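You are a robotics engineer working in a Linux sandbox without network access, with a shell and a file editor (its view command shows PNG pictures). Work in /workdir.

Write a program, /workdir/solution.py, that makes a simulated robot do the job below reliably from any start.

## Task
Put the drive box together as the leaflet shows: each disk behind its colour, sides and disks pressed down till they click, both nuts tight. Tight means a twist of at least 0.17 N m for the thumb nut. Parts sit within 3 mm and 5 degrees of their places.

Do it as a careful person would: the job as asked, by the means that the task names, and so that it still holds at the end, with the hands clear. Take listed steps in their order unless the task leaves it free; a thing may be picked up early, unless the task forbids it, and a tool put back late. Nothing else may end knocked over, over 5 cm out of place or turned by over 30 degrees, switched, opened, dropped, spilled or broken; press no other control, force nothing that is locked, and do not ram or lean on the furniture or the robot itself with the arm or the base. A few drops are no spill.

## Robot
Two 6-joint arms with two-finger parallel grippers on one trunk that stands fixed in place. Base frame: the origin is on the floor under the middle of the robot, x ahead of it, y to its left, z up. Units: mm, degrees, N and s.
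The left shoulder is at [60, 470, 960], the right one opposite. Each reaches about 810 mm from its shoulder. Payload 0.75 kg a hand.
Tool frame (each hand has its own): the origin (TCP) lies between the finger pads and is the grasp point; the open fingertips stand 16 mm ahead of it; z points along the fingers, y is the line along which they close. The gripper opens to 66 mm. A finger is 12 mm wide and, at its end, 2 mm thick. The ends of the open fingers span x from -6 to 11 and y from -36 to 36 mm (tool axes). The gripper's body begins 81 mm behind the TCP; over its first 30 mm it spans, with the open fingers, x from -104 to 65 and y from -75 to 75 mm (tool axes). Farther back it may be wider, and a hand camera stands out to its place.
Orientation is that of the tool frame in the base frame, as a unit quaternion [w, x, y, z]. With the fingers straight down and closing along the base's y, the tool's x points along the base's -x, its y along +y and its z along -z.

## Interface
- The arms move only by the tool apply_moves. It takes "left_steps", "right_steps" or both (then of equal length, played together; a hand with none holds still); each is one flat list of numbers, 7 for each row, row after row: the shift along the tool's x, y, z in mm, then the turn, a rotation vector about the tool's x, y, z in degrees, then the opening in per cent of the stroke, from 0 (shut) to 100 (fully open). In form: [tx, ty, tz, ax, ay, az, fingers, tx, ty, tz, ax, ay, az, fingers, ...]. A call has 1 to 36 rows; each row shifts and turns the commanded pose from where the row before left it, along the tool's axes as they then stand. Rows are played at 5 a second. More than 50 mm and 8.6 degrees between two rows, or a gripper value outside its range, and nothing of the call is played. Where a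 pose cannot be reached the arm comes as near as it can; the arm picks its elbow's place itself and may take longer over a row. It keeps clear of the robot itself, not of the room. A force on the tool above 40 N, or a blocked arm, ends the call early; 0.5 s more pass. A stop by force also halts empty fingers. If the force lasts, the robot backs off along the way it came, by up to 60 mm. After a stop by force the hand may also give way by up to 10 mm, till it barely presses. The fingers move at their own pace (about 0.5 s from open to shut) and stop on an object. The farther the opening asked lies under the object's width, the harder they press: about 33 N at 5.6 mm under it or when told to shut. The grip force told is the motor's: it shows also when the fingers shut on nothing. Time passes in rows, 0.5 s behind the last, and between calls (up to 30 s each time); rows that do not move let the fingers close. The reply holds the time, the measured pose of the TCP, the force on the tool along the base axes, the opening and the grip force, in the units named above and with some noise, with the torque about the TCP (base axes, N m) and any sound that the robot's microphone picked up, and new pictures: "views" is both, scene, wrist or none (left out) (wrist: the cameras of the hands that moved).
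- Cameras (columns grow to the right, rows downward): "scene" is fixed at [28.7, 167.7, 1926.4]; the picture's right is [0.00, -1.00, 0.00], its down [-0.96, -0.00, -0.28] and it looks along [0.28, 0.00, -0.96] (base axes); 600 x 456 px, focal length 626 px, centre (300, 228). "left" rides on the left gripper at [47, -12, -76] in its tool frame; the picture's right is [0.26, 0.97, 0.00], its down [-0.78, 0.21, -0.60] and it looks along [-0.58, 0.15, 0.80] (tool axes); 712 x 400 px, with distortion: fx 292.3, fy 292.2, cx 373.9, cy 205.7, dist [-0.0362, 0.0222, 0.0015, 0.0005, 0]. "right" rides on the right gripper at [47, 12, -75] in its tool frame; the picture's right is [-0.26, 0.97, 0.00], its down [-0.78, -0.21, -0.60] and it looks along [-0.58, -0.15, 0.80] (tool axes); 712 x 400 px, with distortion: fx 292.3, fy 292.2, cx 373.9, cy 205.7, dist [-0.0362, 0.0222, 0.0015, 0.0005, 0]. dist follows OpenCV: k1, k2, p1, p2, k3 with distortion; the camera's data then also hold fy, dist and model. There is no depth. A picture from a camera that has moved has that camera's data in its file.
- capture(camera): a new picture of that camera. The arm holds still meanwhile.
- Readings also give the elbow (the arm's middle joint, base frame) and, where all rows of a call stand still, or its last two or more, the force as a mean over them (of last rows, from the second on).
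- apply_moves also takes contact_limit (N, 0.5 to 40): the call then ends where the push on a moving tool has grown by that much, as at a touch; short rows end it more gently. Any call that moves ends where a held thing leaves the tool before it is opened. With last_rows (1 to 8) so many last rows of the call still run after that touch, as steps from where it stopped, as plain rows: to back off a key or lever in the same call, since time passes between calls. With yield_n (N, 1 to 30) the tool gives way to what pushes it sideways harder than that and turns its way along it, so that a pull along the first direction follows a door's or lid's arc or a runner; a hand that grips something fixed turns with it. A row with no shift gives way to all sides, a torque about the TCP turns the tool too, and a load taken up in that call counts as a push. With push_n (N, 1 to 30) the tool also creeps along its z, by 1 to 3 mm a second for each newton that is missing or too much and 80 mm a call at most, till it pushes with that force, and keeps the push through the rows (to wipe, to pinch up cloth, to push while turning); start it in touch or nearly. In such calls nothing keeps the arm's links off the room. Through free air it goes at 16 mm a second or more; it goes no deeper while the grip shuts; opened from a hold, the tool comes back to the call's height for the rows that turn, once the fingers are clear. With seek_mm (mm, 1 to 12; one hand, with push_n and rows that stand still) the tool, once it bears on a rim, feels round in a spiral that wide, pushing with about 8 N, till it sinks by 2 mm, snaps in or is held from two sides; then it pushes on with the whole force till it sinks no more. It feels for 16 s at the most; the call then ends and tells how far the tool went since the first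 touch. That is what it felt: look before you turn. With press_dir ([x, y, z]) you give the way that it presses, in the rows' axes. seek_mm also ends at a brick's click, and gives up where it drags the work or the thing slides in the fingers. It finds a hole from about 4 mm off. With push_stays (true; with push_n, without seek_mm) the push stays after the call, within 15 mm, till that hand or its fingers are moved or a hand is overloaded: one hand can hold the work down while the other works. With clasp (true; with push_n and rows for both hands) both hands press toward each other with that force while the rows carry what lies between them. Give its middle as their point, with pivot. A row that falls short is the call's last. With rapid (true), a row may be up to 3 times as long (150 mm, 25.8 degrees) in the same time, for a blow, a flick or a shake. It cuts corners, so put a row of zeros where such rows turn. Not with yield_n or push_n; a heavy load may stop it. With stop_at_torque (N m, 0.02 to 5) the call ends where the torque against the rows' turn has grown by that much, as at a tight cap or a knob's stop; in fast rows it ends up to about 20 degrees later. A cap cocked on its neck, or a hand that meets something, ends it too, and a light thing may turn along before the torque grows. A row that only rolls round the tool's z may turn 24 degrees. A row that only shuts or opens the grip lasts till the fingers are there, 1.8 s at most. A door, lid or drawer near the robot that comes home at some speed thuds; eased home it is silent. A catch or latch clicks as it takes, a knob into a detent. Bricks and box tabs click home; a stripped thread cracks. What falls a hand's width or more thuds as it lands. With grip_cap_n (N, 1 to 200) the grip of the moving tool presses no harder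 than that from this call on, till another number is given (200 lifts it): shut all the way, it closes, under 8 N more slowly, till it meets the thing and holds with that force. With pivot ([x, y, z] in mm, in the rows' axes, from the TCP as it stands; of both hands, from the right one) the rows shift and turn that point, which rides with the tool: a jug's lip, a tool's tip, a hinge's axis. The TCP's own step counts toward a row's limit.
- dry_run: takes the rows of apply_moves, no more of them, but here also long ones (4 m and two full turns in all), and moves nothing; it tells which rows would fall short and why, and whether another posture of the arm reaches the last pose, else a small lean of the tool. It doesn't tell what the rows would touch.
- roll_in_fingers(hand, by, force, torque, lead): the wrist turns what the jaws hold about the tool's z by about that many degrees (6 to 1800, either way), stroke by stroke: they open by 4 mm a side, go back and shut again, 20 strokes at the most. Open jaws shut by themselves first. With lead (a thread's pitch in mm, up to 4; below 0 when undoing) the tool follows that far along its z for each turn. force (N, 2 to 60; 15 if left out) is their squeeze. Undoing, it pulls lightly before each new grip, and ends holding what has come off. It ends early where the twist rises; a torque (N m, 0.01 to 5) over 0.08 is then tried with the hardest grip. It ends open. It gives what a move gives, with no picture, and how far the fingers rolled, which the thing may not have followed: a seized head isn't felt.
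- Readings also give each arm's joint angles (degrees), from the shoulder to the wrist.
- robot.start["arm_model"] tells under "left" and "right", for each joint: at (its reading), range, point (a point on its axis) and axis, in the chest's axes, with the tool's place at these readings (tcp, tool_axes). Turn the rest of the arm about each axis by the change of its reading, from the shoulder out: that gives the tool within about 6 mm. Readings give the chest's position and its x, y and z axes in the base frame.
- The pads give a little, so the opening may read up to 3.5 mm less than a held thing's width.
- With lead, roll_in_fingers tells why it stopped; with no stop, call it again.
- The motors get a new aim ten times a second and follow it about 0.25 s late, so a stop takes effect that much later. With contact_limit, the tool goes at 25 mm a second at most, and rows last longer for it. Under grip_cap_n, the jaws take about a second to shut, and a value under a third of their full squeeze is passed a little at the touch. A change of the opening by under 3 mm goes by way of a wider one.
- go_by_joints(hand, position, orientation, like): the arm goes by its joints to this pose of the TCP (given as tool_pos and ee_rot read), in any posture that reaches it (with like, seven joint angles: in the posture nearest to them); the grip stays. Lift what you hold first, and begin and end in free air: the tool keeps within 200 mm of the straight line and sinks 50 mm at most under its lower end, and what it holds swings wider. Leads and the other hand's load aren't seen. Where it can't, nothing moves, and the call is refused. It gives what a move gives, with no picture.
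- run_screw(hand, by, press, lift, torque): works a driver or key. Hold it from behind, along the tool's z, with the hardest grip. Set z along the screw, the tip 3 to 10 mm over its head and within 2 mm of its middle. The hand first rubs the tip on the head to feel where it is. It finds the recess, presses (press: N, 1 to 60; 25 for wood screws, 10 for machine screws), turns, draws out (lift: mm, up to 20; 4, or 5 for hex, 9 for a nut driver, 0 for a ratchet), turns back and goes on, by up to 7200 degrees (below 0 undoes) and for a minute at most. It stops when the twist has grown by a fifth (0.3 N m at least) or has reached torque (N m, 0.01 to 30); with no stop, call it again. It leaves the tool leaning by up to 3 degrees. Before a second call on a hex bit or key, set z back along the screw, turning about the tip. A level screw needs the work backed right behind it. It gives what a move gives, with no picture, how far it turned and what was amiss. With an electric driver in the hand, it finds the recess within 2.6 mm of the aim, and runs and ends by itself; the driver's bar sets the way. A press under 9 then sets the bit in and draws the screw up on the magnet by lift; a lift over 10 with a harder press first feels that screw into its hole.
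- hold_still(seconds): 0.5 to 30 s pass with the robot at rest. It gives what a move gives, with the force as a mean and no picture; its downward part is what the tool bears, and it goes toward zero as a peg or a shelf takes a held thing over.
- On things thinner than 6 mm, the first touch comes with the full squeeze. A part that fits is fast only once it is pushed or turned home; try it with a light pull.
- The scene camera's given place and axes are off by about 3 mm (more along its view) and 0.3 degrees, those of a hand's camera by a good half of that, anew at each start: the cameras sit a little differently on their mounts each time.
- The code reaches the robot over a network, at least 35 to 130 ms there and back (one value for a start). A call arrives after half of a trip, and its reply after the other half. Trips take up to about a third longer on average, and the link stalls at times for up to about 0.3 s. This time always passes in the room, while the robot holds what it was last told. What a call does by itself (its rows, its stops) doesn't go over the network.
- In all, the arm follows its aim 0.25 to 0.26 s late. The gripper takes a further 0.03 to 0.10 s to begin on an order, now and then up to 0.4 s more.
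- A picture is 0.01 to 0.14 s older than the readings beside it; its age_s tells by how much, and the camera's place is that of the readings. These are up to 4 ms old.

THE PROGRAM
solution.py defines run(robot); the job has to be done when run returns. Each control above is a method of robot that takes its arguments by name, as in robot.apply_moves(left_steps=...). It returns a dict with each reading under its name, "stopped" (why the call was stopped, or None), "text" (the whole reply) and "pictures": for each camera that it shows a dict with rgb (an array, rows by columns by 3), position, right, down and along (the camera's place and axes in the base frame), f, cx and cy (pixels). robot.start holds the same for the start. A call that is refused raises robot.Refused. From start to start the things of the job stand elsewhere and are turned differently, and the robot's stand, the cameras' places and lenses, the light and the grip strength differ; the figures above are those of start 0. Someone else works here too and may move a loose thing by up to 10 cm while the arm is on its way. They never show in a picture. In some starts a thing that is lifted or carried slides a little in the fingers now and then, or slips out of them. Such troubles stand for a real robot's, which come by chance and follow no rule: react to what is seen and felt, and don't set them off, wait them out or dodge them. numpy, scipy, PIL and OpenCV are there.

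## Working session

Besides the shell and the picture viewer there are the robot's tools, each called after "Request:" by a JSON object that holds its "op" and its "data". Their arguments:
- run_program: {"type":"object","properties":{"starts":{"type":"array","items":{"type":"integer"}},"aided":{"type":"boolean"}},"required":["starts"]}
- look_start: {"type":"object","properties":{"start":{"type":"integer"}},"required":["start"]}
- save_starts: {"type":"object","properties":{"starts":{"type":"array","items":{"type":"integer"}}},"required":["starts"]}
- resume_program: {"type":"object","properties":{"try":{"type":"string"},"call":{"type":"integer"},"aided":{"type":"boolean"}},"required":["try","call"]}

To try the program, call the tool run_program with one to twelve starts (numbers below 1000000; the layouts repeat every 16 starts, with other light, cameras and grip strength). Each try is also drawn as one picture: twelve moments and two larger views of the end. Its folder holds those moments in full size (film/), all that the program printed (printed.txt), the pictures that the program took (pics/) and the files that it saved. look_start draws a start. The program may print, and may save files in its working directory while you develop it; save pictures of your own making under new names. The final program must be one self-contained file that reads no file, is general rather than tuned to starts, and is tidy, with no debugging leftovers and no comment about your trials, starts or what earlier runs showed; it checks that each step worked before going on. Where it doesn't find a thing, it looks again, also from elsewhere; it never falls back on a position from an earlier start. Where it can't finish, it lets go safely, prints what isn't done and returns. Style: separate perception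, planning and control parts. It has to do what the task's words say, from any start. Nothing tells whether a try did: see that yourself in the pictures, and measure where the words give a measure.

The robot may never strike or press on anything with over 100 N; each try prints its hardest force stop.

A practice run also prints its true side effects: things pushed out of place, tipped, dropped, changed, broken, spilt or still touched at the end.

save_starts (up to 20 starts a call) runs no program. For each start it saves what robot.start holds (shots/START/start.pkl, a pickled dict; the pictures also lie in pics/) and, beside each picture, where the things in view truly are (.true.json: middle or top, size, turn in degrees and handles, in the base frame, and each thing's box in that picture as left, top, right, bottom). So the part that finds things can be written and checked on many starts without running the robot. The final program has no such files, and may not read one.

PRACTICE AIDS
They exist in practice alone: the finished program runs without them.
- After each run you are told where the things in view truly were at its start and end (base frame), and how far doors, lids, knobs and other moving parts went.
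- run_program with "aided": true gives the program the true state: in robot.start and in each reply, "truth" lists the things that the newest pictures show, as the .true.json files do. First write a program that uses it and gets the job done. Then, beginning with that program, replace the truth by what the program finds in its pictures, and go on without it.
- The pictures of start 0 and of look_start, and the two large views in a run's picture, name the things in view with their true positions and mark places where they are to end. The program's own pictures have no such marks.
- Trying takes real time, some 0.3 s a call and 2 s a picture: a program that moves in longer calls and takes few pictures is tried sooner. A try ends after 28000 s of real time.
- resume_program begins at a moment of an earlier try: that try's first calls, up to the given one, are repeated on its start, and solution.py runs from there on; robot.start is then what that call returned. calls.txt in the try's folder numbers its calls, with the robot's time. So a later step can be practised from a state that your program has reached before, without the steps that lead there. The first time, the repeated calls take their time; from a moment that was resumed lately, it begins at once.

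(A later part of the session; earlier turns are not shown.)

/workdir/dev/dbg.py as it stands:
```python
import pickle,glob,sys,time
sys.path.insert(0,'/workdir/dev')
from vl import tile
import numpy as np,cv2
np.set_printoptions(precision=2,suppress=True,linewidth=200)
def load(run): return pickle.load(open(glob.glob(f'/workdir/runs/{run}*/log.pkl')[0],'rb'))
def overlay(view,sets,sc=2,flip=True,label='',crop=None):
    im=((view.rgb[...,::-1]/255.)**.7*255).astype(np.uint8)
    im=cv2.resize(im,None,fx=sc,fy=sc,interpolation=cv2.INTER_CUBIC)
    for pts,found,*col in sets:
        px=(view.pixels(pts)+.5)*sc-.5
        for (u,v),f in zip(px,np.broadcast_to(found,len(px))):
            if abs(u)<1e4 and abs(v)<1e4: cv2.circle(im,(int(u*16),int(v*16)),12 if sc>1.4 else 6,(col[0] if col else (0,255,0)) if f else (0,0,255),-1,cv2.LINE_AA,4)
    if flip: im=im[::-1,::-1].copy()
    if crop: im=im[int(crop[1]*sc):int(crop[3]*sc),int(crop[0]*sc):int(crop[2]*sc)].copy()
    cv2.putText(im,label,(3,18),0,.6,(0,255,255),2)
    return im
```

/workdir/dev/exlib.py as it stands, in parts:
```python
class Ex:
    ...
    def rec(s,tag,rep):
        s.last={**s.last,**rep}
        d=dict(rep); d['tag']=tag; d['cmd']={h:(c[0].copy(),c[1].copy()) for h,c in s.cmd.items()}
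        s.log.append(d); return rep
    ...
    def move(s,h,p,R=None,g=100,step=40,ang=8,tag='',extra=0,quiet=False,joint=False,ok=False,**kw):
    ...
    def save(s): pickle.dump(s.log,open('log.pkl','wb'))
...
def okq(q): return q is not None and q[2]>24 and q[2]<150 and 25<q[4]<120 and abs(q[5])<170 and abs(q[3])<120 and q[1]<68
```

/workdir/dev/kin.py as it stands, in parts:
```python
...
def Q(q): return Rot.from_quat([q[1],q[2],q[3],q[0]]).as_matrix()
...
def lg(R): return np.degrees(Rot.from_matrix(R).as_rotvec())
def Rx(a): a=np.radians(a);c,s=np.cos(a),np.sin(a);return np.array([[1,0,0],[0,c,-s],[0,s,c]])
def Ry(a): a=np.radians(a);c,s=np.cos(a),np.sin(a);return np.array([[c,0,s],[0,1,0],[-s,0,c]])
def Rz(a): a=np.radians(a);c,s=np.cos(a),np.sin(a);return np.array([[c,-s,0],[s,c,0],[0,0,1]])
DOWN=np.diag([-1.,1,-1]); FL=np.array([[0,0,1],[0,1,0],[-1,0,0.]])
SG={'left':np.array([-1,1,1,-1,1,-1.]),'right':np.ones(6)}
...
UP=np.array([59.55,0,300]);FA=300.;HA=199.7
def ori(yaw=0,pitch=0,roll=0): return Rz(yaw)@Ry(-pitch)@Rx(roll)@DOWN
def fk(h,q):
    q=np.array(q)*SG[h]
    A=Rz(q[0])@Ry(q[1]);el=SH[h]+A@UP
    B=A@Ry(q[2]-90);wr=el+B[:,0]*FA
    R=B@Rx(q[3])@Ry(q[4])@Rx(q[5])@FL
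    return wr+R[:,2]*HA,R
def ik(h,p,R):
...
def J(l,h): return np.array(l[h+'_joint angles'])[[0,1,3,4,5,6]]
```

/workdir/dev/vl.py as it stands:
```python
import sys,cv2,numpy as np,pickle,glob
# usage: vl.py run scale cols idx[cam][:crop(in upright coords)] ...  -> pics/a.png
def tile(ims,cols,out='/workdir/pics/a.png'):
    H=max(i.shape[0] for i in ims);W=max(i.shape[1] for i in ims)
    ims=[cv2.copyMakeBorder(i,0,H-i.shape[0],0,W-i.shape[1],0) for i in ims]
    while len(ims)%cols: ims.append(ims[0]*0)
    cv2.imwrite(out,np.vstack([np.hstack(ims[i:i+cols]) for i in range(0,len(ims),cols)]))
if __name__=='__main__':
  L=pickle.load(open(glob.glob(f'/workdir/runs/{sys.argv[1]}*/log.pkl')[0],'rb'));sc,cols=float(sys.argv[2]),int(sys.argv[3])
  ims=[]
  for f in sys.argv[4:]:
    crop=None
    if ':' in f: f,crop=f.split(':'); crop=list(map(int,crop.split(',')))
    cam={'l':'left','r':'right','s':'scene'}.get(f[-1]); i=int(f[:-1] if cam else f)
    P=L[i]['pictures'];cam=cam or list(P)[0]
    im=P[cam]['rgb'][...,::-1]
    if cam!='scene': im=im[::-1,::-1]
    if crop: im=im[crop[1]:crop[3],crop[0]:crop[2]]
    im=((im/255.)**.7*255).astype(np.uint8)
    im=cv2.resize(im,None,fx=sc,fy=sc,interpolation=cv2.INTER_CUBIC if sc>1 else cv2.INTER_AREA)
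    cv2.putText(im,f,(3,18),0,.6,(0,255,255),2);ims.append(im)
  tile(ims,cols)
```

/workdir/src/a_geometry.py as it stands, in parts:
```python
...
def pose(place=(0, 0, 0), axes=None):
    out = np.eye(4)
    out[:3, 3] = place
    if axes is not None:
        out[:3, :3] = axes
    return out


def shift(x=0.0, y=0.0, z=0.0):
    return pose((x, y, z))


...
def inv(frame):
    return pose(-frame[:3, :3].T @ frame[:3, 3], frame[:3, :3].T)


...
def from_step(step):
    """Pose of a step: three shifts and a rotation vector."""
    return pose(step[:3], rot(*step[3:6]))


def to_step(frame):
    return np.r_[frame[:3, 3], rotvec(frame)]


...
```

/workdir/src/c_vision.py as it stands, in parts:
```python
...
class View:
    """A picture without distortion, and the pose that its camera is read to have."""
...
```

```bash
cd /workdir; cat > t5.py <<'E'
for f in('dev/kin.py','src/a_geometry.py','dev/pmodel.py','src/c_vision.py','dev/dbg.py'): exec(open(f).read())
from scipy.optimize import least_squares
L=load('005');cams=pickle.load(open('dev/cams005.pkl','rb'));B=shift(420,125,752)
def tau(h,q):
    q=q*SG[h];A=Rz(q[0])@Ry(q[1]);el=A@UP;Bm=A@Ry(q[2]-90);wr=el+Bm[:,0]*FA;C=Bm@Rx(q[3]);R=C@Ry(q[4])@Rx(q[5])@FL
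    hc=wr+R[:,2]*110;g=np.array([0,0,-9.81e-3])
    ms=[(.8,el*.65),(.7,el+Bm[:,0]*180),(1.,hc)]
    T=lambda o,a,k:sum(m*np.dot(np.cross(p-o,g),a) for m,p in ms[k:])
    return np.array([0,T(0,A[:,1],0),T(el,A[:,1],1),T(wr,Bm[:,0],2),T(wr,C[:,1],2),np.dot(np.cross(-R[:,0]*20,g),R[:,2])])*SG[h]
for h in('left','right'):
  D=[]
  for i,(hh,T,s) in cams.items():
    if i in(34,35,36) or hh!=h:continue
    l=L[i];v=View(l['pictures'][h]);tool=pose(l[h+'_tool_pos'],Q(l[h+'_ee_rot']));q=ik(h,tool[:3,3],tool[:3,:3])
    D.append((i,q,inv(tool)@v.read,B@inv(T),tau(h,q),np.sign(q-J(L[i-1],h)),v.read))
  X=from_step(np.mean([to_step(d[2]) for d in D],0));print(to_step(X),np.std([to_step(d[2]) for d in D],0))
  for use in('','B','X','BX','BXc','BXs','BXd','BXg','BXcg','BXcs','BXcsdg'):
    def res(x,pr=True):
        r=[]
        for i,q,Xi,C,t,dr,rd in D:
            qq=q+x[:6]+('c' in use)*x[18:24]*t+('s' in use)*x[24:30]*(q-[45,20,90,0,70,45])/100+('d' in use)*x[30:36]*dr+('g' in use)*x[36:42]*np.tanh(t/.1)
            Tt=B@from_step(x[6:12]*('B' in use))@inv(B)@pose(*fk(h,qq))
            r.append(to_step(inv(Tt)@C@inv(from_step(x[12:18]*('X' in use))@Xi))*[1,1,1,3,3,3])
        return np.r_[np.ravel(r),x*np.r_[[.05]*6,.3,.3,.3,2,2,2,.2,.2,.2,1.5,1.5,1.5,[.1]*24]] if pr else np.array(r)
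    x=least_squares(res,np.zeros(42)).x;r=res(x,False)
    print(h,use,r.std(0)/[1,1,1,3,3,3],'a',x[:6],*[(k,x[6+6*j:12+6*j]) for j,k in enumerate('BXcsdg') if k in use])
E
python3 t5.py | sed 's/array//g; s/  */ /g'
```

```text
[ 47.32 -12.24 -76.38 -31.2 -23.94 72.41] [0.46 0.34 0.21 0.07 0.07 0.05]
left [1.23 1.32 0.65 0.14 0.08 0.06] a [ 0.51 0.79 -0.7 -1.98 0.47 -6.31]
left B [0.76 1.22 0.35 0.09 0.07 0.02] a [ 0.38 0.19 0.24 -1.83 0.31 -6.44] ('B', ([ 3.55, -3.22, 0.09, 0.07, -0.29, -0.03]))
left X [0.72 0.74 0.6 0.13 0.1 0.06] a [ 0.64 0.47 -0.36 -1.94 0.36 -6.19] ('X', ([-3.32, 0.36, 1.36, -0.13, 0.09, 0.01]))
left BX [0.15 0.17 0.17 0.05 0.04 0.02] a [ 0.49 0.3 0.2 -1.74 0.17 -6.32] ('B', ([ 2.38, -1.86, 1.21, 0.11, -0.37, -0.06])) ('X', ([-3.17, 0.48, 0.88, -0.03, 0.13, 0.01]))
left BXc [0.14 0.17 0.16 0.05 0.04 0.02] a [ 0.49 0.3 0.14 -1.74 0.16 -6.32] ('B', ([ 2.39, -1.86, 1.22, 0.11, -0.36, -0.06])) ('X', ([-3.17, 0.48, 0.85, -0.04, 0.13, 0.01])) ('c', ([ 0. , -0. , 0.02, -0.03, -0.03, 0.06]))
left BXs [0.15 0.17 0.16 0.05 0.04 0.03] a [ 0.49 0.35 0.16 -1.75 0.15 -6.33] ('B', ([ 2.15, -1.69, 1.3 , 0.12, -0.36, -0.06])) ('X', ([-3.16, 0.47, 0.85, -0.04, 0.13, 0.01])) ('s', ([-0.07, -0.09, -0.03, 0.05, -0.04, -0.01]))
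left BXd [0.15 0.16 0.16 0.05 0.04 0.02] a [ 0.49 0.3 0.2 -1.74 0.17 -6.32] ('B', ([ 2.39, -1.86, 1.23, 0.11, -0.36, -0.06])) ('X', ([-3.17, 0.48, 0.92, -0.03, 0.13, 0.01])) ('d', ([ 0. , -0. , -0. , 0. , -0.01, 0.01]))
left BXg [0.15 0.17 0.17 0.05 0.04 0.02] a [ 0.49 0.24 0.16 -1.74 0.17 -6.32] ('B', ([ 2.37, -1.85, 1.07, 0.11, -0.36, -0.06])) ('X', ([-3.17, 0.48, 0.8 , -0.03, 0.13, 0.01])) ('g', ([-0. , 0.06, 0.04, -0.01, -0.01, 0.06]))
left BXcg [0.14 0.17 0.16 0.05 0.04 0.02] a [ 0.49 0.25 0.11 -1.74 0.15 -6.32] ('B', ([ 2.36, -1.85, 1.2 , 0.11, -0.36, -0.06])) ('X', ([-3.17, 0.49, 0.86, -0.04, 0.13, 0.01])) ('c', ([ 0. , -0. , 0.02, -0.02, 0.1 , 0. ])) ('g', ([ 0. , 0.06, 0.03, -0. , -0.04, 0.04]))
left BXcs [0.14 0.16 0.15 0.05 0.04 0.03] a [ 0.49 -0.16 0.33 -1.75 0.2 -6.32] ('B', ([ 2.13, -1.66, 0.84, 0.11, -0.35, -0.06])) ('X', ([-3.16, 0.46, 0.67, -0.04, 0.13, 0.01])) ('c', ([-0. , 0.07, -0.05, -0.1 , -0.01, 0.58])) ('s', ([-0.08, -0.73, -0.02, -0.04, -0.02, -0.01]))
left BXcsdg [0.15 0.15 0.15 0.05 0.04 0.03] a [ 0.49 -0.13 0.24 -1.75 0.2 -6.31] ('B', ([ 2.03, -1.57, 0.83, 0.11, -0.34, -0.06])) ('X', ([-3.16, 0.46, 0.76, -0.04, 0.13, 0.01])) ('c', ([-0. , 0.07, -0.05, -0.12, 0.08, 0.1 ])) ('s', ([-0.12, -0.71, 0.01, -0.08, -0.02, -0.02])) ('d', ([ 0.01, -0. , -0. , 0. , -0. , 0.01])) ('g', ([-0. , -0.03, 0.06, -0. , -0.03, 0.96]))
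[ 47.2 12.77 -76.52 -25.76 -33.36 100.79] [0.44 0.24 0.14 0.07 0.05 0.03]
right [0.78 0.94 1.23 0.17 0.2 0.08] a [-0.48 0.83 -0.99 -0.13 1.81 -4.26]
right B [0.26 0.21 0.2 0.06 0.11 0.07] a [-0.1 -0.41 0.2 -0.36 1.51 -3.6 ] ('B', ([ 2.56, 2.33, -4.45, -0.1 , 0.52, 0.28]))
right X [0.51 0.6 0.7 0.07 0.12 0.06] a [-0.18 0.45 -0.59 -0.44 1.57 -3.79] ('X', ([-1.62, -1.94, 1.62, -0.46, 0.4 , -0. ]))
right BX [0.14 0.2 0.26 0.04 0.06 0.04] a [-0.1 -0.13 -0.05 -0.42 1.49 -3.56] ('B', ([ 1.89, 1.37, -1.03, 0.02, 0.32, 0.25])) ('X', ([-0.14, -0.12, 1.94, -0.12, 0.29, -0. ]))
right BXc [0.15 0.2 0.18 0.04 0.07 0.03] a [-0.1 0.11 -0.22 -0.39 1.43 -3.59] ('B', ([ 1.81, 1.26, -0.41, -0.01, 0.35, 0.25])) ('X', ([-0.33, -0.21, 2.25, -0.1 , 0.16, -0. ])) ('c', ([-0. , -0.03, 0.05, 0.3 , 0.11, -0.44]))
right BXs [0.09 0.22 0.16 0.05 0.06 0.03] a [-0.08 0.07 -0.22 -0.41 1.38 -3.62] ('B', ([ 1.35, 0.59, -0.32, 0.01, 0.34, 0.23])) ('X', ([ 0.08, -0.15, 1.93, -0.11, 0.26, -0. ])) ('s', ([-0.36, -0.62, -0.17, -0.06, -0.24, -0.05]))
right BXd [0.14 0.17 0.23 0.05 0.07 0.04] a [-0.09 -0.12 -0.05 -0.43 1.47 -3.56] ('B', ([ 1.86, 1.29, -0.88, 0.02, 0.34, 0.25])) ('X', ([-0.18, -0.08, 2.06, -0.12, 0.27, -0. ])) ('d', ([ 0.01, -0. , -0.01, -0.01, -0.01, 0.01]))
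right BXg [0.13 0.19 0.24 0.04 0.06 0.02] a [-0.1 -0.1 0. -0.43 1.46 -3.58] ('B', ([ 2.02, 1.56, -0.7 , 0.02, 0.33, 0.26])) ('X', ([-0.38, -0.09, 1.96, -0.12, 0.18, -0. ])) ('g', ([-0. , -0.03, 0. , 0.1 , 0.06, -0.82]))
right BXcg [0.14 0.2 0.17 0.04 0.06 0.02] a [-0.1 0.09 -0.15 -0.41 1.43 -3.6 ] ('B', ([ 1.88, 1.38, -0.38, 0. , 0.35, 0.25])) ('X', ([-0.44, -0.17, 2.11, -0.11, 0.14, -0. ])) ('c', ([ 0. , -0.03, 0.05, 0.14, -0.03, -0.11])) ('g', ([-0. , 0.02, -0.04, 0.07, 0.06, -1.12]))
right BXcs [0.11 0.2 0.16 0.06 0.06 0.03] a [-0.08 0.2 -0.47 -0.4 1.35 -3.61] ('B', ([ 1.32, 0.55, -0.21, 0.01, 0.34, 0.23])) ('X', ([-0.02, -0.21, 1.86, -0.1 , 0.25, -0. ])) ('c', ([ 0. , -0.01, 0.07, 0.13, -0.06, -0.35])) ('s', ([-0.36, -0.35, 0. , 0.06, -0.23, -0.03]))
right BXcsdg [0.1 0.16 0.15 0.05 0.04 0.04] a [-0.1 0.16 -0.6 -0.4 1.35 -3.75] ('B', ([ 1.12, 0.41, -0.09, 0.02, 0.29, 0.21])) ('X', ([ 0.09, -0.14, 1.45, -0.17, 0.23, -0. ])) ('c', ([ 0. , 0. , 0.09, -0.03, -0.7 , -0.13])) ('s', ([-0.7 , -0.78, 0.19, -0.18, -0.35, -0.23])) ('d', ([0.02, 0.02, 0.01, 0.02, 0.02, 0.04])) ('g', ([ 0. , 0.04, -0.15, 0.05, 0.22, -1.31]))
```

```bash
cd /workdir; python3 -c "import matplotlib" ; cat >> dev/kin.py <<'E'
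def jac(h,q):
    p,R=fk(h,q);Jm=np.zeros((6,6))
    for j in range(6):
        d=np.zeros(6);d[j]=.01;p2,R2=fk(h,q+d);Jm[:,j]=np.r_[(p2-p)/1000,np.radians(lg(R2@R.T))]/np.radians(.01)
    return Jm
E
cat > t6.py <<'E'
for f in('dev/kin.py','dev/dbg.py'): exec(open(f).read())
L=load('005');h='left';A=[]
for i in range(2,52):
    l=L[i];q=ik(h,np.array(l[h+'_tool_pos']),Q(l[h+'_ee_rot']));qc=ik(h,*l['cmd'][h]);t=jac(h,q).T@np.r_[l[h+'_mean force'],l[h+'_moment']]
    A.append((q-qc,t,q-J(L[i-1],h)))
    if i<24: print(i,(q-J(L[i-1],h)).round(0),(q-qc),t)
A=np.array(A)
for j in range(6):
    e,t,d=A[:,:,j].T;m=abs(d)>3
    print(j,'err+',e[m&(d>0)].mean().round(2),e[m&(d>0)].std().round(2),'err-',e[m&(d<0)].mean().round(2),e[m&(d<0)].std().round(2),'tau',t[m&(d>0)].mean().round(2),t[m&(d>0)].std().round(2),t[m&(d<0)].mean().round(2),t[m&(d<0)].std().round(2),'kp',np.polyfit(e,t,1),np.corrcoef(e,t)[0,1].round(3))
E
python3 t6.py
```

```text
2 [17. -6. 12. -0. -7. 17.] [ 0.05  0.77 -0.26 -0.02  0.14  0.06] [-0.06 -0.01 -2.32  0.05 -1.47  0.04]
3 [  9.  13. -21.  -0.   7.   9.] [ 0.28 -0.37  0.33 -0.37 -0.23  0.32] [ 0.1   0.7   2.35  0.08  1.42 -0.02]
4 [  4.  12. -19.  -0.   8.   4.] [ 0.26 -0.32  0.41 -0.45 -0.25  0.13] [ 0.14  1.14  2.76  0.09  1.94 -0.02]
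5 [-12. -14.  35.  -0. -20. -71.] [ 0.15  0.82 -0.03 -0.4   0.02  0.53] [ 0.08  0.06 -2.49 -0.06 -1.7  -0.04]
6 [ -4.   0.  -1.   0.   0. -34.] [ 0.08  0.09  0.18 -0.26  0.05  0.32] [-0.06  1.09  1.81  0.08  0.74  0.04]
7 [ 10.  -8.  15.  -5. -17.  72.] [-0.03  0.78 -0.1  -0.55 -0.03  0.13] [ 0.06  0.05 -2.4  -0.01 -1.46  0.02]
8 [ -1.  14. -24.   4.  19.  26.] [ 0.1  -0.39  0.38 -0.5   0.04 -0.11] [ 0.15  0.58  2.05  0.01  1.48 -0.  ]
9 [ -3.   6.   5.   0. -12.  -2.] [ 0.03 -0.42 -0.39 -0.48  0.25  0.26] [ 0.03 -1.19 -0.79 -0.05 -0.   -0.01]
10 [-3.  5. -9. -0.  4. -3.] [-0.1  -0.37  0.26 -0.53 -0.07  0.34] [ 0.    0.63  2.5  -0.03  1.58  0.  ]
11 [ -0.   0. -17.   8.  26.  -1.] [ 0.23 -0.18  0.18 -0.66 -0.1   0.25] [ 0.39  0.9   2.56 -0.09  1.77  0.  ]
12 [ 5.  0. -1. -8. -7. 65.] [ 0.05  0.34  0.07 -0.3   0.46 -0.07] [-0.22  0.57  1.05  0.02  0.77  0.01]
13 [-2.  4. -8.  0.  3. 27.] [ 0.02 -0.25  0.24 -0.23  0.02 -0.38] [-0.14  1.46  3.12 -0.13  2.3  -0.01]
14 [ 11. -17.  29.   0. -11.  11.] [ 0.1   1.12 -0.09 -0.25  0.07 -0.24] [ 0.06 -0.03 -2.58  0.07 -1.86 -0.  ]
15 [ -1.   0.  18.  -0. -19.  -1.] [ 0.07  0.63 -0.42 -0.44  0.33  0.3 ] [ 0.15 -0.17 -1.91  0.21 -1.09  0.09]
16 [  1.   0.   3.  -0.  -4. -44.] [-0.06  0.08 -0.37 -0.56  0.2   0.45] [ 0.1  -0.64 -1.37 -0.06 -0.52 -0.06]
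17 [ -1.   2.   2.  -0.  -4. -45.] [ 0.08 -0.57 -0.15 -0.73 -0.08  0.66] [-0.   -1.04 -0.58  0.07  0.17  0.05]
18 [ 18.  -4.  15. -47.  -8.  54.] [-0.15  1.05 -0.35 -0.81  0.53  0.44] [ 0.71  0.78 -1.67 -0.11 -1.13  0.05]
19 [-13. -15. -11.  46.  25. -89.] [ 0.3   0.64  0.65 -0.78 -0.37  0.37] [ 0.01  1.34  0.6  -0.05 -0.42 -0.03]
20 [-30.   0.  -4.   1.   3.  10.] [ 0.11  0.32  0.68 -0.17 -0.37  0.16] [-0.19  1.25  1.   -0.07 -0.13  0.04]
21 [ 2. -1.  8.  0. -8. 92.] [-0.22  0.53 -0.16 -0.08 -0.03 -0.26] [-0.13  0.18 -2.14 -0.14 -1.31 -0.03]
22 [ -4.   8. -12.   0.   3.  -4.] [-0.01 -0.7   0.77  0.02 -0.54  0.06] [-0.05  0.4   2.03 -0.04  1.07  0.02]
23 [ -3.   9. -14.  -0.   5.  -3.] [ 0.01 -0.67  0.63  0.05 -0.44 -0.  ] [ 0.03  0.46  2.22 -0.03  1.31  0.01]
0 err+ 0.03 0.14 err- -0.01 0.14 tau 0.02 0.32 -0.05 0.23 kp [-0.24 -0.01] -0.127
1 err+ -0.28 0.3 err- 0.86 0.33 tau 0.57 0.56 0.31 0.47 kp [0.09 0.41] 0.089
2 err+ -0.42 0.25 err- 0.22 0.53 tau -2.0 0.41 2.12 0.67 kp [1.95 0.42] 0.482
3 err+ -0.34 0.47 err- -0.2 0.29 tau -0.01 0.09 0.03 0.11 kp [0.03 0.01] 0.124
4 err+ -0.09 0.26 err- 0.33 0.31 tau 0.91 1.09 -0.73 1.01 kp [-0.15  0.18] -0.047
5 err+ -0.08 0.24 err- 0.16 0.31 tau 0.01 0.03 -0.01 0.03 kp [0. 0.] 0.01Traceback (most recent call last):
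  File "<string>", line 1, in <module>
    import matplotlib
ModuleNotFoundError: No module named 'matplotlib'
```

```bash
cd /workdir; cat > dev/e3.py <<'E'
def run(robot):
    e=Ex(robot)
    try:
        e.move('right',[300,-560,1000.],ori(),joint=True,quiet=True)
        h='left'
        # finger pictures over bright table / leaflet
        for p,R in(([540,140,930],ori(-10,30)),([560,620,860],ori(-20,0))):
            e.move(h,[480,300,980],ori(0,10),joint=True,quiet=True)
            for g in(100,75,50,25,10,0): e.move(h,p,R,g=g,joint=True,extra=4,views='wrist',tag='fing',quiet=True)
        e.move(h,[480,400,980],ori(0,10),joint=True,quiet=True)
        for p0,R in(([400,100,980],ori(0,20)),([500,50,970],ori(0,35))):
            p=np.array(p0,float);e.move(h,p,R,joint=True,quiet=True,tag='big')
            e.rec('hold',robot.hold_still(seconds=1));e.rec('hold',robot.hold_still(seconds=3))
            for ax in(2,0,1):
                for d in[-1.5]*8+[1.5]*8:
                    p[ax]+=d;e.move(h,p,R,quiet=True,tag='step%d'%ax)
        rng=np.random.default_rng(0)
        for k in range(60):
            p=np.array([400,200,980])+rng.uniform(-1,1,3)*[130,200,40];R=ori(rng.uniform(-90,30),rng.uniform(0,40))
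            if okq(ik(h,p,R)): e.move(h,p,R,joint=True,quiet=True,tag='rand',step=20,ang=4,extra=2)
        e.move('left',[300,560,1000.],ori(),joint=True,quiet=True)
        h='right'
        for p,R in(([560,20,950],ori(15,35)),([290,-380,860],ori(-60,0))):
            e.move(h,[400,-300,1000],ori(0,10),joint=True,quiet=True)
            if okq(ik(h,np.array(p),R)):
              for g in(100,75,50,25,10,0): e.move(h,p,R,g=g,joint=True,extra=4,views='wrist',tag='fing',quiet=True)
    finally: e.save()
E
cat dev/kin.py dev/exlib.py dev/e3.py > solution.py
```

```text
(no output)
```

Request:
{"op": "run_program", "data": {"starts": [1]}}

```text
start 1: the program ran to its end; ended at 352 s after 185 calls; force stops 0; side effects: none; picture: runs/006_start1/film.png
truly, at the start (base frame, mm): backplane board middle [300.0, 125.0, 764.0], turned -90.0 degrees; fan cassette middle [380.0, -161.0, 802.0], turned -90.0 degrees; dust filter middle [380.0, -101.0, 802.0], turned -90.0 degrees; controller card middle [380.0, -47.0, 802.0], turned -90.0 degrees; drive box lid middle [498.0, 421.0, 762.0], turned 14.0 degrees; front side panel middle [415.0, 327.0, 807.0], turned 0.0 degrees; rear side panel middle [415.0, 278.0, 807.0], turned 0.0 degrees; red disk drive middle [500.0, -119.0, 805.0], turned -90.0 degrees; yellow disk drive middle [500.0, -35.0, 805.0], turned -90.0 degrees; green disk drive middle [500.0, -161.0, 805.0], turned -90.0 degrees; blue disk drive middle [500.0, -77.0, 805.0], turned -90.0 degrees; thumb nut middle [290.0, -50.0, 760.0], turned -90.0 degrees; thumb nut middle [290.0, -120.0, 760.0], turned -90.0 degrees; drive box base middle [420.0, 125.0, 821.0], turned -90.0 degrees; blue job board middle [405.0, 125.0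, 762.0], turned -90.0 degrees; drive box leaflet middle [715.0, 105.0, 873.0], turned -100.0 degrees
truly, at the end (base frame, mm): backplane board middle [300.0, 125.0, 764.0], turned -90.0 degrees; fan cassette middle [380.0, -161.0, 802.0], turned -90.0 degrees; dust filter middle [380.0, -101.0, 802.0], turned -90.0 degrees; controller card middle [380.0, -47.0, 802.0], turned -90.0 degrees; drive box lid middle [498.0, 421.0, 762.0], turned 14.0 degrees; front side panel middle [415.0, 327.0, 807.0], turned 0.0 degrees; rear side panel middle [415.0, 278.0, 807.0], turned 0.0 degrees; red disk drive middle [500.0, -119.0, 805.0], turned -90.0 degrees; yellow disk drive middle [500.0, -35.0, 805.0], turned -90.0 degrees; green disk drive middle [500.0, -161.0, 805.0], turned -90.0 degrees; blue disk drive middle [500.0, -77.0, 805.0], turned -90.0 degrees; thumb nut middle [290.0, -50.0, 760.0], turned -90.0 degrees; thumb nut middle [290.0, -120.0, 760.0], turned -90.0 degrees; blue staff t-shirt middle [627.0, -366.0, 784.0], its own corners (two of the hem, then the upper outer ends) [[533.0, -373.0, 743.0], [637.0, -347.0, 742.0], [546.0, -494.0, 752.0], [558.0, -306.0, 741.0]], the middle of its top edge [737.0, -397.0, 745.0], 12% lying open
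```

```bash
cd /workdir; cat > t6.py <<'E'
for f in('dev/kin.py','src/a_geometry.py','dev/dbg.py'): exec(open(f).read())
from scipy.optimize import least_squares
L=load('006');h='left'
M=lambda l:ik(h,np.array(l[h+'_tool_pos']),Q(l[h+'_ee_rot']))
I=[i for i,l in enumerate(L) if l['tag']=='rand']
def qc(l,x):
    T=shift(400,200,980)@from_step(x[:6])@shift(-400,-200,-980)@pose(*l['cmd'][h]);return ik(h,T[:3,3],T[:3,:3])
def res(x):
    return np.ravel([(M(L[i])-qc(L[i],x)+x[6:12]*np.sign(d:=M(L[i])-M(L[i-1]))-x[12:18])*(abs(d)>2) for i in I]+[x[12:18]*.5])
x=least_squares(res,np.zeros(18)).x;print(x,res(x).reshape(-1,6).std(0),lg(DOWN@Q(L[0][h+'_ee_rot']).T))
k=[i for i,l in enumerate(L) if l['tag']=='big'][1]
for i in range(k,k+51):
    l=L[i]
    print(l['tag'],l['cmd'][h][0]-L[k]['cmd'][h][0],np.array(l[h+'_tool_pos'])-L[k][h+'_tool_pos'],M(l)-qc(l,x),l[h+'_contact_force'])
print([i for i,l in enumerate(L) if l['tag']=='fing'])
E
python3 t6.py | sed 's/  */ /g'
```

```text
[ 0.35 -0.58 5.58 -0.34 -0.9 0.11 0.04 0.59 0.52 0.13 0.27 0.1 0. 0.54 0.5 0.1 0.07 -0.12] [0.1 0.31 0.28 0.15 0.24 0.18] [-0.34 -0.8 0.11]
big [0. 0. 0.] [0. 0. 0.] [-0.04 0.12 0.88 0.73 0.32 -0.4 ] [-7.1, 8.6, -0.5]
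hold [0. 0. 0.] [ 0.9 -0.8 0.7] [ 0. 0.19 0.77 0.44 0.11 -0.24] [-5.6, 8.3, -0.6]
hold [0. 0. 0.] [ 1.2 -1.2 0.9] [ 0. 0.31 0.51 0.47 0.22 -0.31] [-5.4, 5.8, 0.2]
step2 [ 0. 0. -1.5] [ 1.8 -1.7 1.1] [ 0.01 0.24 0.41 0.37 0.09 -0.17] [-2.8, 3.0, 0.7]
step2 [ 0. 0. -3.] [ 2. -2. 0.8] [ 0.01 0.3 0.07 0.43 0.33 -0.32] [0.6, 0.6, 2.1]
step2 [ 0. 0. -4.5] [ 2.5 -2.6 1.1] [-0.01 0.29 -0.2 0.5 0.36 -0.32] [0.8, -0.5, 3.1]
step2 [ 0. 0. -6.] [ 2.1 -2.2 -1.7] [-0.03 0.19 0.18 0.57 0.12 -0.35] [1.3, -2.0, 3.4]
step2 [ 0. 0. -7.5] [ 2.4 -2.6 -1.9] [-0. 0.24 -0.11 0.51 0.29 -0.42] [0.8, -1.5, 3.3]
step2 [ 0. 0. -9.] [ 2.2 -2.1 -4.7] [-0.04 0.17 0.2 0.57 0.1 -0.36] [1.3, -2.3, 3.3]
step2 [ 0. 0. -10.5] [ 2.4 -2.5 -5. ] [-0.03 0.13 0.09 0.56 0.09 -0.38] [1.2, -1.0, 2.4]
step2 [ 0. 0. -12.] [ 1.8 -2.3 -7. ] [ 0.03 0.08 0.27 0.45 0.11 -0.26] [-0.1, 0.1, 3.1]
step2 [ 0. 0. -10.5] [ 1.8 -2.3 -7.2] [ 0.03 0.14 0.51 0.38 -0.14 -0.09] [-2.7, 3.3, 0.0]
step2 [ 0. 0. -9.] [ 1.7 -2. -7.4] [-0.01 0.15 0.76 0.43 -0.34 -0.02] [-4.9, 6.2, -1.0]
step2 [ 0. 0. -7.5] [ 1.7 -1.8 -7.4] [ 0. 0.23 0.91 0.31 -0.43 0.11] [-3.8, 5.5, -1.2]
step2 [ 0. 0. -6.] [ 1.9 -1.6 -6. ] [-0.01 0.27 0.85 0.28 -0.36 -0.04] [-6.3, 8.3, -1.0]
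step2 [ 0. 0. -4.5] [ 2. -1.6 -4.6] [ 0.01 0.39 0.66 0.21 -0.16 0.05] [-6.9, 9.8, -1.6]
step2 [ 0. 0. -3.] [ 2.3 -1.8 -2.6] [-0. 0.47 0.43 0.25 -0.03 -0.05] [-6.7, 8.9, -2.1]
step2 [ 0. 0. -1.5] [ 2.3 -1.7 -2.6] [-0.01 0.48 0.69 0.19 -0.28 0.1 ] [-3.0, 5.3, -1.9]
step2 [0. 0. 0.] [ 2. -1. -2.7] [-0.05 0.44 1.02 0.23 -0.41 0.03] [-5.7, 6.5, -2.5]
step0 [-1.5 0. 0. ] [ 2. -1. -2.5] [-0.18 0.68 0.56 0.33 -0.28 -0.21] [-3.0, 4.0, -1.6]
step0 [-3. 0. 0.] [ 1. -1.5 -3.1] [-0.18 0.9 0.28 0.33 -0.2 -0.13] [5.5, -5.5, 0.8]
step0 [-4.5 0. 0. ] [-0.9 -1.2 -6.1] [-0.19 1.2 0.17 0.48 0.05 -0.32] [6.5, -9.8, 1.5]
step0 [-6. 0. 0.] [-1.1 -1.1 -6.4] [-0.34 1.44 -0.23 0.67 0.17 -0.6 ] [6.0, -8.7, 1.1]
step0 [-7.5 0. 0. ] [-3. -0.9 -9.1] [-0.26 1.71 -0.23 0.5 0.35 -0.34] [7.7, -10.6, 1.1]
step0 [-9. 0. 0.] [ -5.2 -1.1 -12. ] [-0.2 1.82 0.09 0.45 0.12 -0.21] [9.0, -11.4, 1.0]
step0 [-10.5 0. 0. ] [ -6.8 -0.7 -12.6] [-0.24 1.85 0.1 0.56 0.2 -0.41] [8.1, -11.9, 0.1]
step0 [-12. 0. 0.] [ -8.6 -0.5 -13.5] [-0.2 1.87 0.24 0.46 0.18 -0.3 ] [8.5, -12.6, 0.6]
step0 [-10.5 0. 0. ] [ -8.7 -0.6 -13.4] [-0.08 1.57 0.75 0.42 -0.04 -0.06] [3.6, -4.6, -1.0]
step0 [-9. 0. 0.] [ -8.5 -0.5 -13.1] [ 0.02 1.32 1.13 0.38 -0.13 -0. ] [-0.9, -0.5, -4.0]
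step0 [-7.5 0. 0. ] [-6.8 -1.5 -9.6] [ 0.09 1.07 1.03 0.25 -0.26 0.05] [-1.9, 3.3, -3.4]
step0 [-6. 0. 0.] [-4.3 -1.7 -5.6] [ 0.01 0.84 0.77 0.3 -0.25 -0.05] [-4.1, 5.7, -3.4]
step0 [-4.5 0. 0. ] [-3.5 -0.5 -5.5] [ 0.02 0.59 1.2 0.18 -0.27 0.17] [-2.2, 3.1, -1.3]
step0 [-3. 0. 0.] [-1.8 -1.8 -0.9] [ 0.08 0.31 0.96 0.16 -0.34 0.12] [-6.1, 8.1, -2.0]
step0 [-1.5 0. 0. ] [-0.4 -1.4 0.4] [ 0.04 0.1 1.09 0.25 -0.39 0.04] [-6.9, 10.1, -2.4]
step0 [0. 0. 0.] [ 1.2 -1.1 1.3] [ 0.01 0.02 1.04 0.29 -0.3 -0.05] [-6.9, 8.6, -2.1]
step1 [ 0. -1.5 0. ] [ 2. -2.1 1.5] [-0.06 0.02 1.06 0.18 -0.37 0.06] [-6.2, 9.5, -2.8]
step1 [ 0. -3. 0.] [ 2.5 -2.6 1.4] [-0.16 0.03 1.01 0.25 -0.21 0. ] [-7.5, 10.0, -2.2]
step1 [ 0. -4.5 0. ] [ 3.9 -3.9 1.2] [-0.26 0.17 0.84 0.19 -0.29 -0.07] [-7.5, 9.4, -2.3]
step1 [ 0. -6. 0.] [ 3.9 -5.2 0.9] [-0.3 0.17 0.86 0.3 -0.27 -0.14] [-6.9, 10.0, -1.6]
step1 [ 0. -7.5 0. ] [ 3.9 -6.4 1.3] [-0.32 0.09 0.92 0.31 -0.27 -0.16] [-8.0, 10.5, -2.0]
step1 [ 0. -9. 0.] [ 2.9 -8.3 1. ] [-0.21 0.01 1.13 0.25 -0.32 0.02] [-6.6, 10.0, -1.1]
step1 [ 0. -10.5 0. ] [ 3.2 -9.4 1.5] [-0.23 -0.09 1.26 0.15 -0.41 0.05] [-7.5, 10.5, -1.7]
step1 [ 0. -12. 0.] [ 3.8 -10.8 0.7] [-0.32 0.04 1.14 0.28 -0.41 -0.06] [-7.2, 10.7, -2.0]
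step1 [ 0. -10.5 0. ] [ 3.7 -11. 0.7] [-0.2 0.41 0.47 0.31 -0.09 -0.12] [-4.5, 6.3, -1.5]
step1 [ 0. -9. 0.] [ 3.8 -11. 0.7] [-0.09 0.86 -0.33 0.29 0.37 -0.22] [3.5, -4.0, 2.9]
step1 [ 0. -7.5 0. ] [ 2.7 -10.2 -3.6] [ 0.02 1.13 -0.09 0.3 0.24 -0.19] [4.7, -7.2, 2.1]
step1 [ 0. -6. 0.] [ 2.7 -9. -6.5] [ 0.03 1.49 -0.27 0.36 0.35 -0.3 ] [6.5, -7.5, 1.2]
step1 [ 0. -4.5 0. ] [ 3.1 -7.3 -9.8] [-0.01 1.79 -0.22 0.33 0.26 -0.34] [7.7, -10.3, 1.1]
step1 [ 0. -3. 0.] [ 2.8 -6.1 -12.8] [-0.01 2. -0.1 0.44 0.12 -0.49] [8.6, -13.1, 1.3]
step1 [ 0. -1.5 0. ] [ 2.4 -4.4 -12.9] [ 0.05 2. -0.08 0.34 0.25 -0.32] [10.3, -12.0, 1.4]
step1 [0. 0. 0.] [ 1.8 -3.7 -14.3] [ 0.12 2.17 -0.16 0.43 0.28 -0.27] [8.8, -12.1, 0.4]
[3, 4, 5, 6, 7, 8, 10, 11, 12, 13, 14, 15, 180, 181, 182, 183, 184, 185]
```

```bash
cd /workdir; python3 dev/vl.py 006 1.25 2 10 12 15 181
```

```text
(no output)
```

View /workdir/pics/a.png

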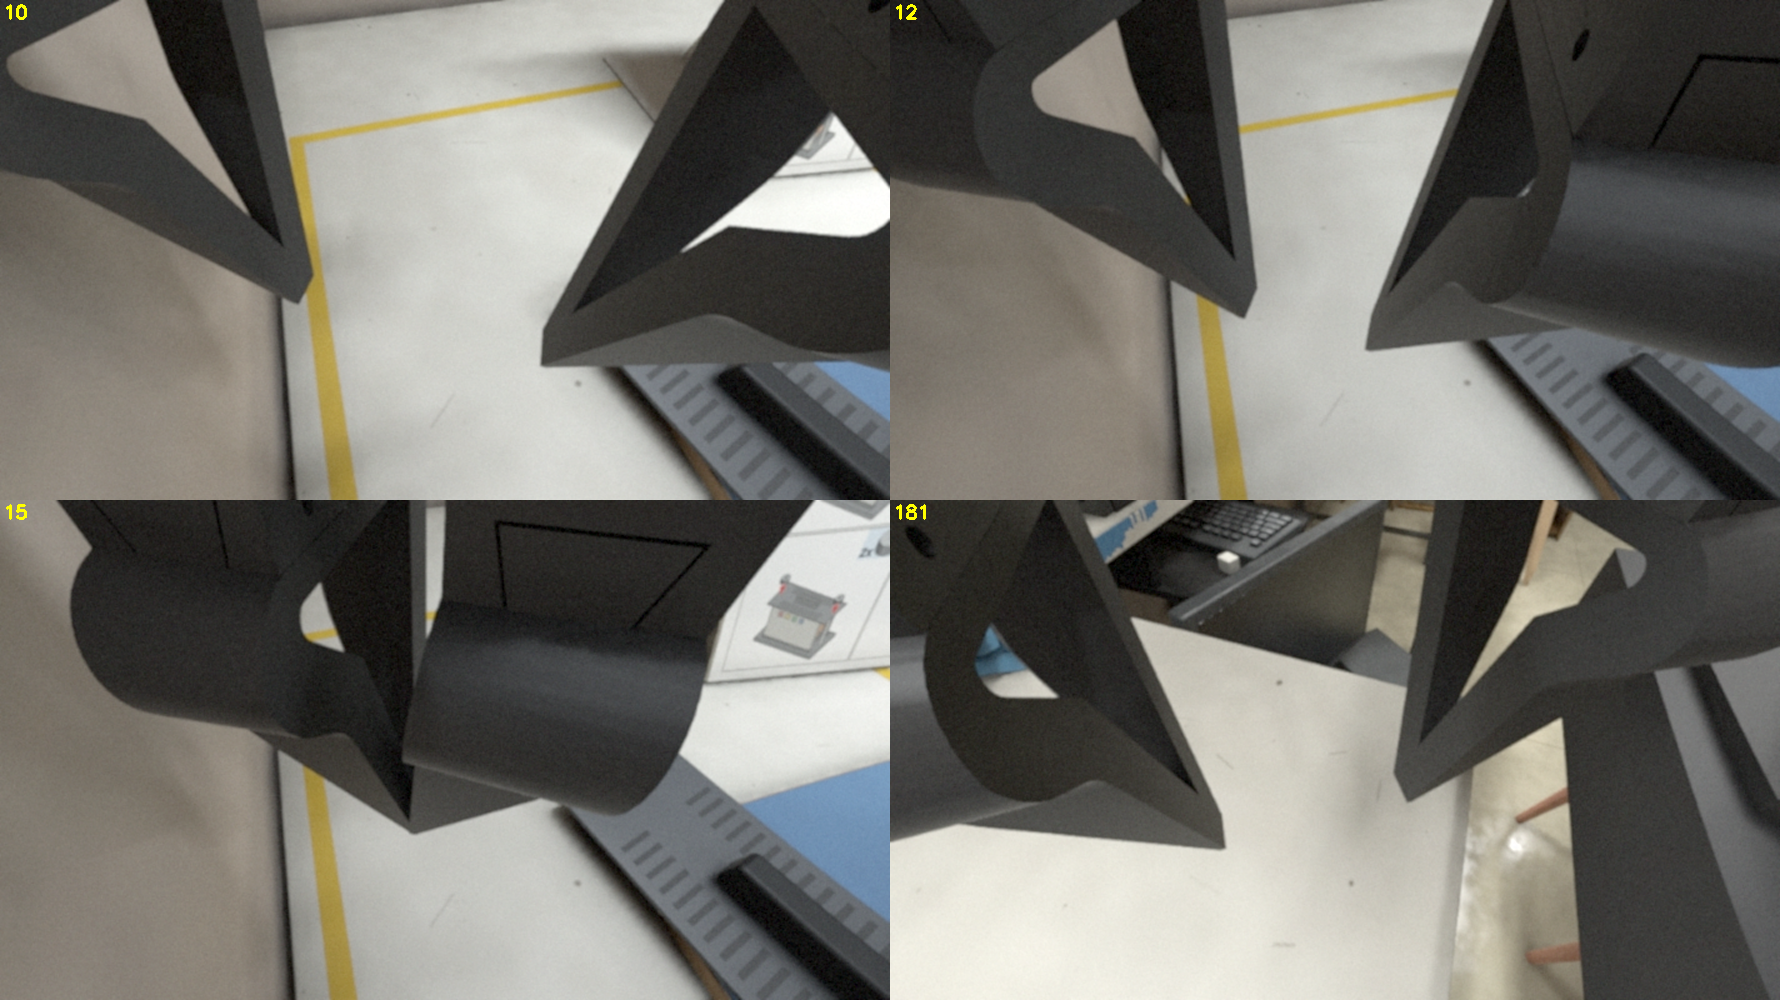

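```bash
cd /workdir; cat > t7.py <<'E'
for f in('dev/kin.py','src/a_geometry.py','dev/pmodel.py','src/c_vision.py','dev/dbg.py'): exec(open(f).read())
L=load('006');print([L[i]['left_width'] for i in range(10,16)])
X=from_step(np.array([47.32,-12.24,-76.38,-31.2,-23.94,72.41]))
K=np.array([[292.3,0,373.4],[0,292.2,205.2],[0,0,1]]);D=np.array([-0.0362,0.0222,0.0015,0.0005,0])
def ray(u,v):
    p=cv2.undistortPoints(np.array([[[711.5-u/1.25,399.5-v/1.25]]]),K,D).ravel();d=X[:3,:3]@[*p,1];return d/np.linalg.norm(d)
def tri(obs):
    A=np.zeros((3,3));b=np.zeros(3);R=[]
    for w,s,u,v in obs:
        m=np.array([1,s,1]);o=X[:3,3]*m-[0,w/2,0];d=ray(u,v)*m;P=np.eye(3)-np.outer(d,d);A+=P;b+=P@o;R.append((P,o))
    x=np.linalg.solve(A,b);return x,max(np.linalg.norm(P@(x-o)) for P,o in R)
print('tipnear',tri([(66,1,299,302),(33,1,354,317),(0,1,412,333)]),tri([(66,-1,542,365),(33,-1,477,349),(0,-1,414,333)]),tri([(66,1,299,302),(66,-1,542,365)]))
print('tipfar',tri([(66,1,313,274),(33,1,366,288),(66,-1,544,328),(33,-1,482,316)]))
print('notch',tri([(66,1,281,246),(33,1,343,259),(66,-1,576,311),(33,-1,503,291)]))
print('knee',tri([(66,-1,712,315),(33,-1,563,282),(0,1,346,234)]))
print('knee2',tri([(66,-1,729,227),(33,-1,580,197),(0,1,363,157),(66,1,147,120),(33,1,246,137)]))
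print('br top',tri([(0,-1,443,102),(33,-1,682,140)]),tri([(0,-1,705,138),(0,1,93,46)]))
print('br low',tri([(0,-1,403,262),(33,-1,603,303)]),tri([(0,-1,622,314),(0,1,150,212)]))
def line(o1,o2,zs):
    P=[]
    for w,s,a,b in(o1,o2):
        m=np.array([1,s,1]);o=X[:3,3]*m-[0,w/2,0];n=np.cross(ray(*a)*m,ray(*b)*m);P.append((n,n@o))
    return [np.linalg.solve([P[0][0],P[1][0],[0,0,1]],[P[0][1],P[1][1],z]) for z in zs]
print('far edge',line((66,1,(313,274),(256,0)),(66,-1,(544,328),(720,0)),(16,-40)))
print('outer near',line((66,1,(299,302),(50,180)),(66,-1,(542,365),(850,362)),(16,-20)),line((0,1,(412,333),(255,232)),(0,-1,(414,333),(535,299)),(16,-20)))
print('far edge2',line((66,1,(281,246),(221,0)),(66,-1,(576,311),(754,8)),(16,-40)))
print('near inner',line((66,-1,(542,365),(700,316)),(0,1,(412,330),(350,236)),(16,-20)))
print('far outer',line((66,1,(250,212),(172,72)),(66,-1,(682,251),(772,180)),(16,-20)))
for i in range(16):
    d=pickle.load(open(f'shots/{i}/start.pkl','rb'))
    if i<6: print([to_step(inv(pose(d[h+'_tool_pos'],Q(d[h+'_ee_rot'])))@View(d['pictures'][h]).read).round(1) for h in('left','right')])
E
python3 t7.py | sed 's/array//g; s/np.float64//g'
```

```text
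[65.9, 49.7, 32.8, 16.6, 7.2, 0.0]
tipnear (([10.65,  0.39, 15.15]), (0.30160072083060285)) (([11.38,  0.34, 13.9 ]), (0.09847076334920954)) (([10.33,  0.77, 15.89]), (0.25097125937975906))
tipfar (([ 1.41,  0.17, 14.45]), (0.33240847128138545))
notch (([ 4.07,  2.83, -3.09]), (0.7608997114574572))
knee (([ 21.99,   5.61, -39.31]), (0.8206233483756651))
knee2 (([ 13.2 ,   5.77, -44.7 ]), (0.7874442839794713))
br top (([ 23.51,   7.45, -61.08]), (0.032939651829669)) (([ 21.76,  26.11, -60.37]), (0.026105438461721142))
br low (([ 30.89,   6.15, -50.4 ]), (0.12408863064546076)) (([ 27.55,  27.08, -43.73]), (0.2360393869247281))
far edge [([ 1.99, -0.08, 16.  ]), ([-17.08,   4.75, -40.  ])]
outer near [([ 8.73,  7.47, 16.  ]), ([ 17.25,  20.26, -20.  ])] [([11.2 , -1.13, 16.  ]), ([ 17.86,  16.27, -20.  ])]
far edge2 [([12.16,  0.52, 16.  ]), ([ -8.46,   5.87, -40.  ])]
near inner [([11.99, -1.63, 16.  ]), ([ 20.17,   0.32, -20.  ])]
far outer [([ 9.46,  1.  , 16.  ]), ([ -4.61,  17.52, -20.  ])]
[([ 47.6, -12.4, -76.3, -31.2, -23.9,  72.4]), ([ 47.1,  11.7, -76.5, -25.7, -33.3, 100.8])]
[([ 47.5, -11.9, -76.4, -31.2, -24. ,  72.4]), ([ 47.8,  12.3, -76.5, -25.8, -33.3, 100.8])]
[([ 47.8, -13. , -76.8, -31.2, -24. ,  72.4]), ([ 46.6,  12.1, -76.7, -25.7, -33.3, 100.8])]
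[([ 47.3, -11.5, -76.5, -31.1, -24. ,  72.4]), ([ 47.5,  12.5, -76.3, -25.6, -33.3, 100.8])]
[([ 47.3, -12.1, -76.4, -31.1, -24. ,  72.5]), ([ 47.4,  12.3, -76.3, -25.6, -33.4, 100.8])]
[([ 47.7, -12.1, -76.8, -31.3, -24. ,  72.4]), ([ 47.5,  11.7, -77. , -25.7, -33.2, 100.8])]
```

```bash
cd /workdir; cat >> dev/kin.py <<'E'
def tau(h,q):
    q=q*SG[h];A=Rz(q[0])@Ry(q[1]);el=A@UP;Bm=A@Ry(q[2]-90);wr=el+Bm[:,0]*FA;C=Bm@Rx(q[3]);R=C@Ry(q[4])@Rx(q[5])@FL
    hc=wr+R[:,2]*90-R[:,0]*12;g=np.array([0,0,-9.81e-3])
    ms=[(.8,el*.65),(.7,el+Bm[:,0]*180),(.8,hc)]
    T=lambda o,a,k:sum(m*np.dot(np.cross(p-o,g),a) for m,p in ms[k:])
    return np.array([0,T(0,A[:,1],0),T(el,A[:,1],1),T(wr,Bm[:,0],2),T(wr,C[:,1],2),T(wr,R[:,2],2)])*SG[h]
E
cat > t6.py <<'E'
for f in('dev/kin.py','src/a_geometry.py','dev/dbg.py'): exec(open(f).read())
from scipy.optimize import least_squares
L=load('006');h='left'
M=[ik(h,np.array(l[h+'_tool_pos']),Q(l[h+'_ee_rot'])) for l in L]
I=[i for i,l in enumerate(L) if l['tag'][:4] in('rand','step')]
TAU={i:tau(h,M[i]) for i in I};JI={i:np.linalg.inv(jac(h,M[i])).T for i in I}
p0=np.array(L[0][h+'_tool_pos']);T0=pose(p0,Q(L[0][h+'_ee_rot']))
def qc(l,x):
    T=pose(p0+x[:3],DOWN)@inv(T0)@pose(*l['cmd'][h]);return ik(h,T[:3,3],T[:3,:3])
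def res(x):
    r=[]
    for i in I:
        d=M[i]-M[i-1];t=TAU[i];w=(abs(d)>1) if L[i]['tag']=='rand' else (abs(d)>.3)
        r.append((M[i]-qc(L[i],x)+np.sign(d)*(x[3:9]+x[9:15]*abs(t))-x[15:21]*t)*w)
    return np.r_[np.ravel(r),x*.01]
x=least_squares(res,np.zeros(21),loss='soft_l1',f_scale=.2).x;print('p',x[:3],'f0',x[3:9],'f1',x[9:15],'a',x[15:21],'res',res(x)[:-21].reshape(-1,6)[-55:].std(0));print('e0',M[0]-qc(L[0],x),tau(h,M[0]))
E={i:M[i]-qc(L[i],x) for i in I}
A=np.array([np.c_[JI[i]*np.radians(E[i]),JI[i]*TAU[i]] for i in I]);Y=np.array([[*L[i][h+'_contact_force'],*L[i][h+'_moment']] for i in I])
for sl in(slice(0,3),slice(3,6)):
    c=np.linalg.lstsq(A[:,sl].reshape(-1,12),Y[:,sl].ravel(),rcond=None)[0];print(c,(A@c-Y).std(0),Y.std(0))
TT=np.array([np.linalg.inv(JI[i])@y for i,y in zip(I,Y)]);EE=np.array([E[i] for i in I])
for j in range(6):
    B=np.c_[np.radians(EE),np.ones(len(I))];c=np.linalg.lstsq(B,TT[:,j],rcond=None)[0];print(j,c,(B@c-TT[:,j]).std(),TT[:,j].std())
E
python3 t6.py | sed 's/  */ /g'
```

```text
p [-0.05 -0.24 5.59] f0 [0.03 0.09 0.2 0.07 0.17 0.1 ] f1 [-0. 0.11 0.08 0.06 0.27 0.72] a [-0. 0.11 0.12 0.24 0.1 10.22] res [0.11 0.19 0.29 0.14 0.24 0.19]
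e0 [-0.05 0.71 0.04 0.05 0.11 -0.17] [-0. 6.35 3.64 0.04 0.07 -0. ]
[ 37.52 103.69 44.42 174.94 -7.38 8.09 0. -0.15 -0.07 -1.91 0.09 28.65] [2.32 2.8 1.59 0.97 1.02 0.44] [5.51 6.28 1.95 0.13 0.13 0.08]
[ 5.22 2.92 -0.23 7.19 14.23 -0.11 -0. 0.05 0.08 0.16 0.28 0.02] [5.4 6.09 1.81 0.09 0.09 0.05] [5.51 6.28 1.95 0.13 0.13 0.08]
0 [ 84.08 30.6 11.8 -14.27 10.94 -90.48 -0.59] 0.511203380325299 0.6680554596638013
1 [-15.42 38.59 92.32 -50.58 14.52 27.33 -0.78] 0.4563340606562225 0.8152978145898376
2 [-82.73 -66.36 164.36 -7.2 69.59 109.49 -0.18] 0.8936771828774212 2.185984779810281
3 [ 4.94 1.89 12.07 3.64 4.23 9.83 -0.09] 0.15010184755196804 0.17602412041317508
4 [-61.85 -72.87 87.92 4.36 58.99 80.54 0.35] 0.5874334477727569 1.5130150071312956
5 [ 0.35 0.21 0.3 2.15 0.69 -0.93 -0.01] 0.02584451621600797 0.027467362594710266
```

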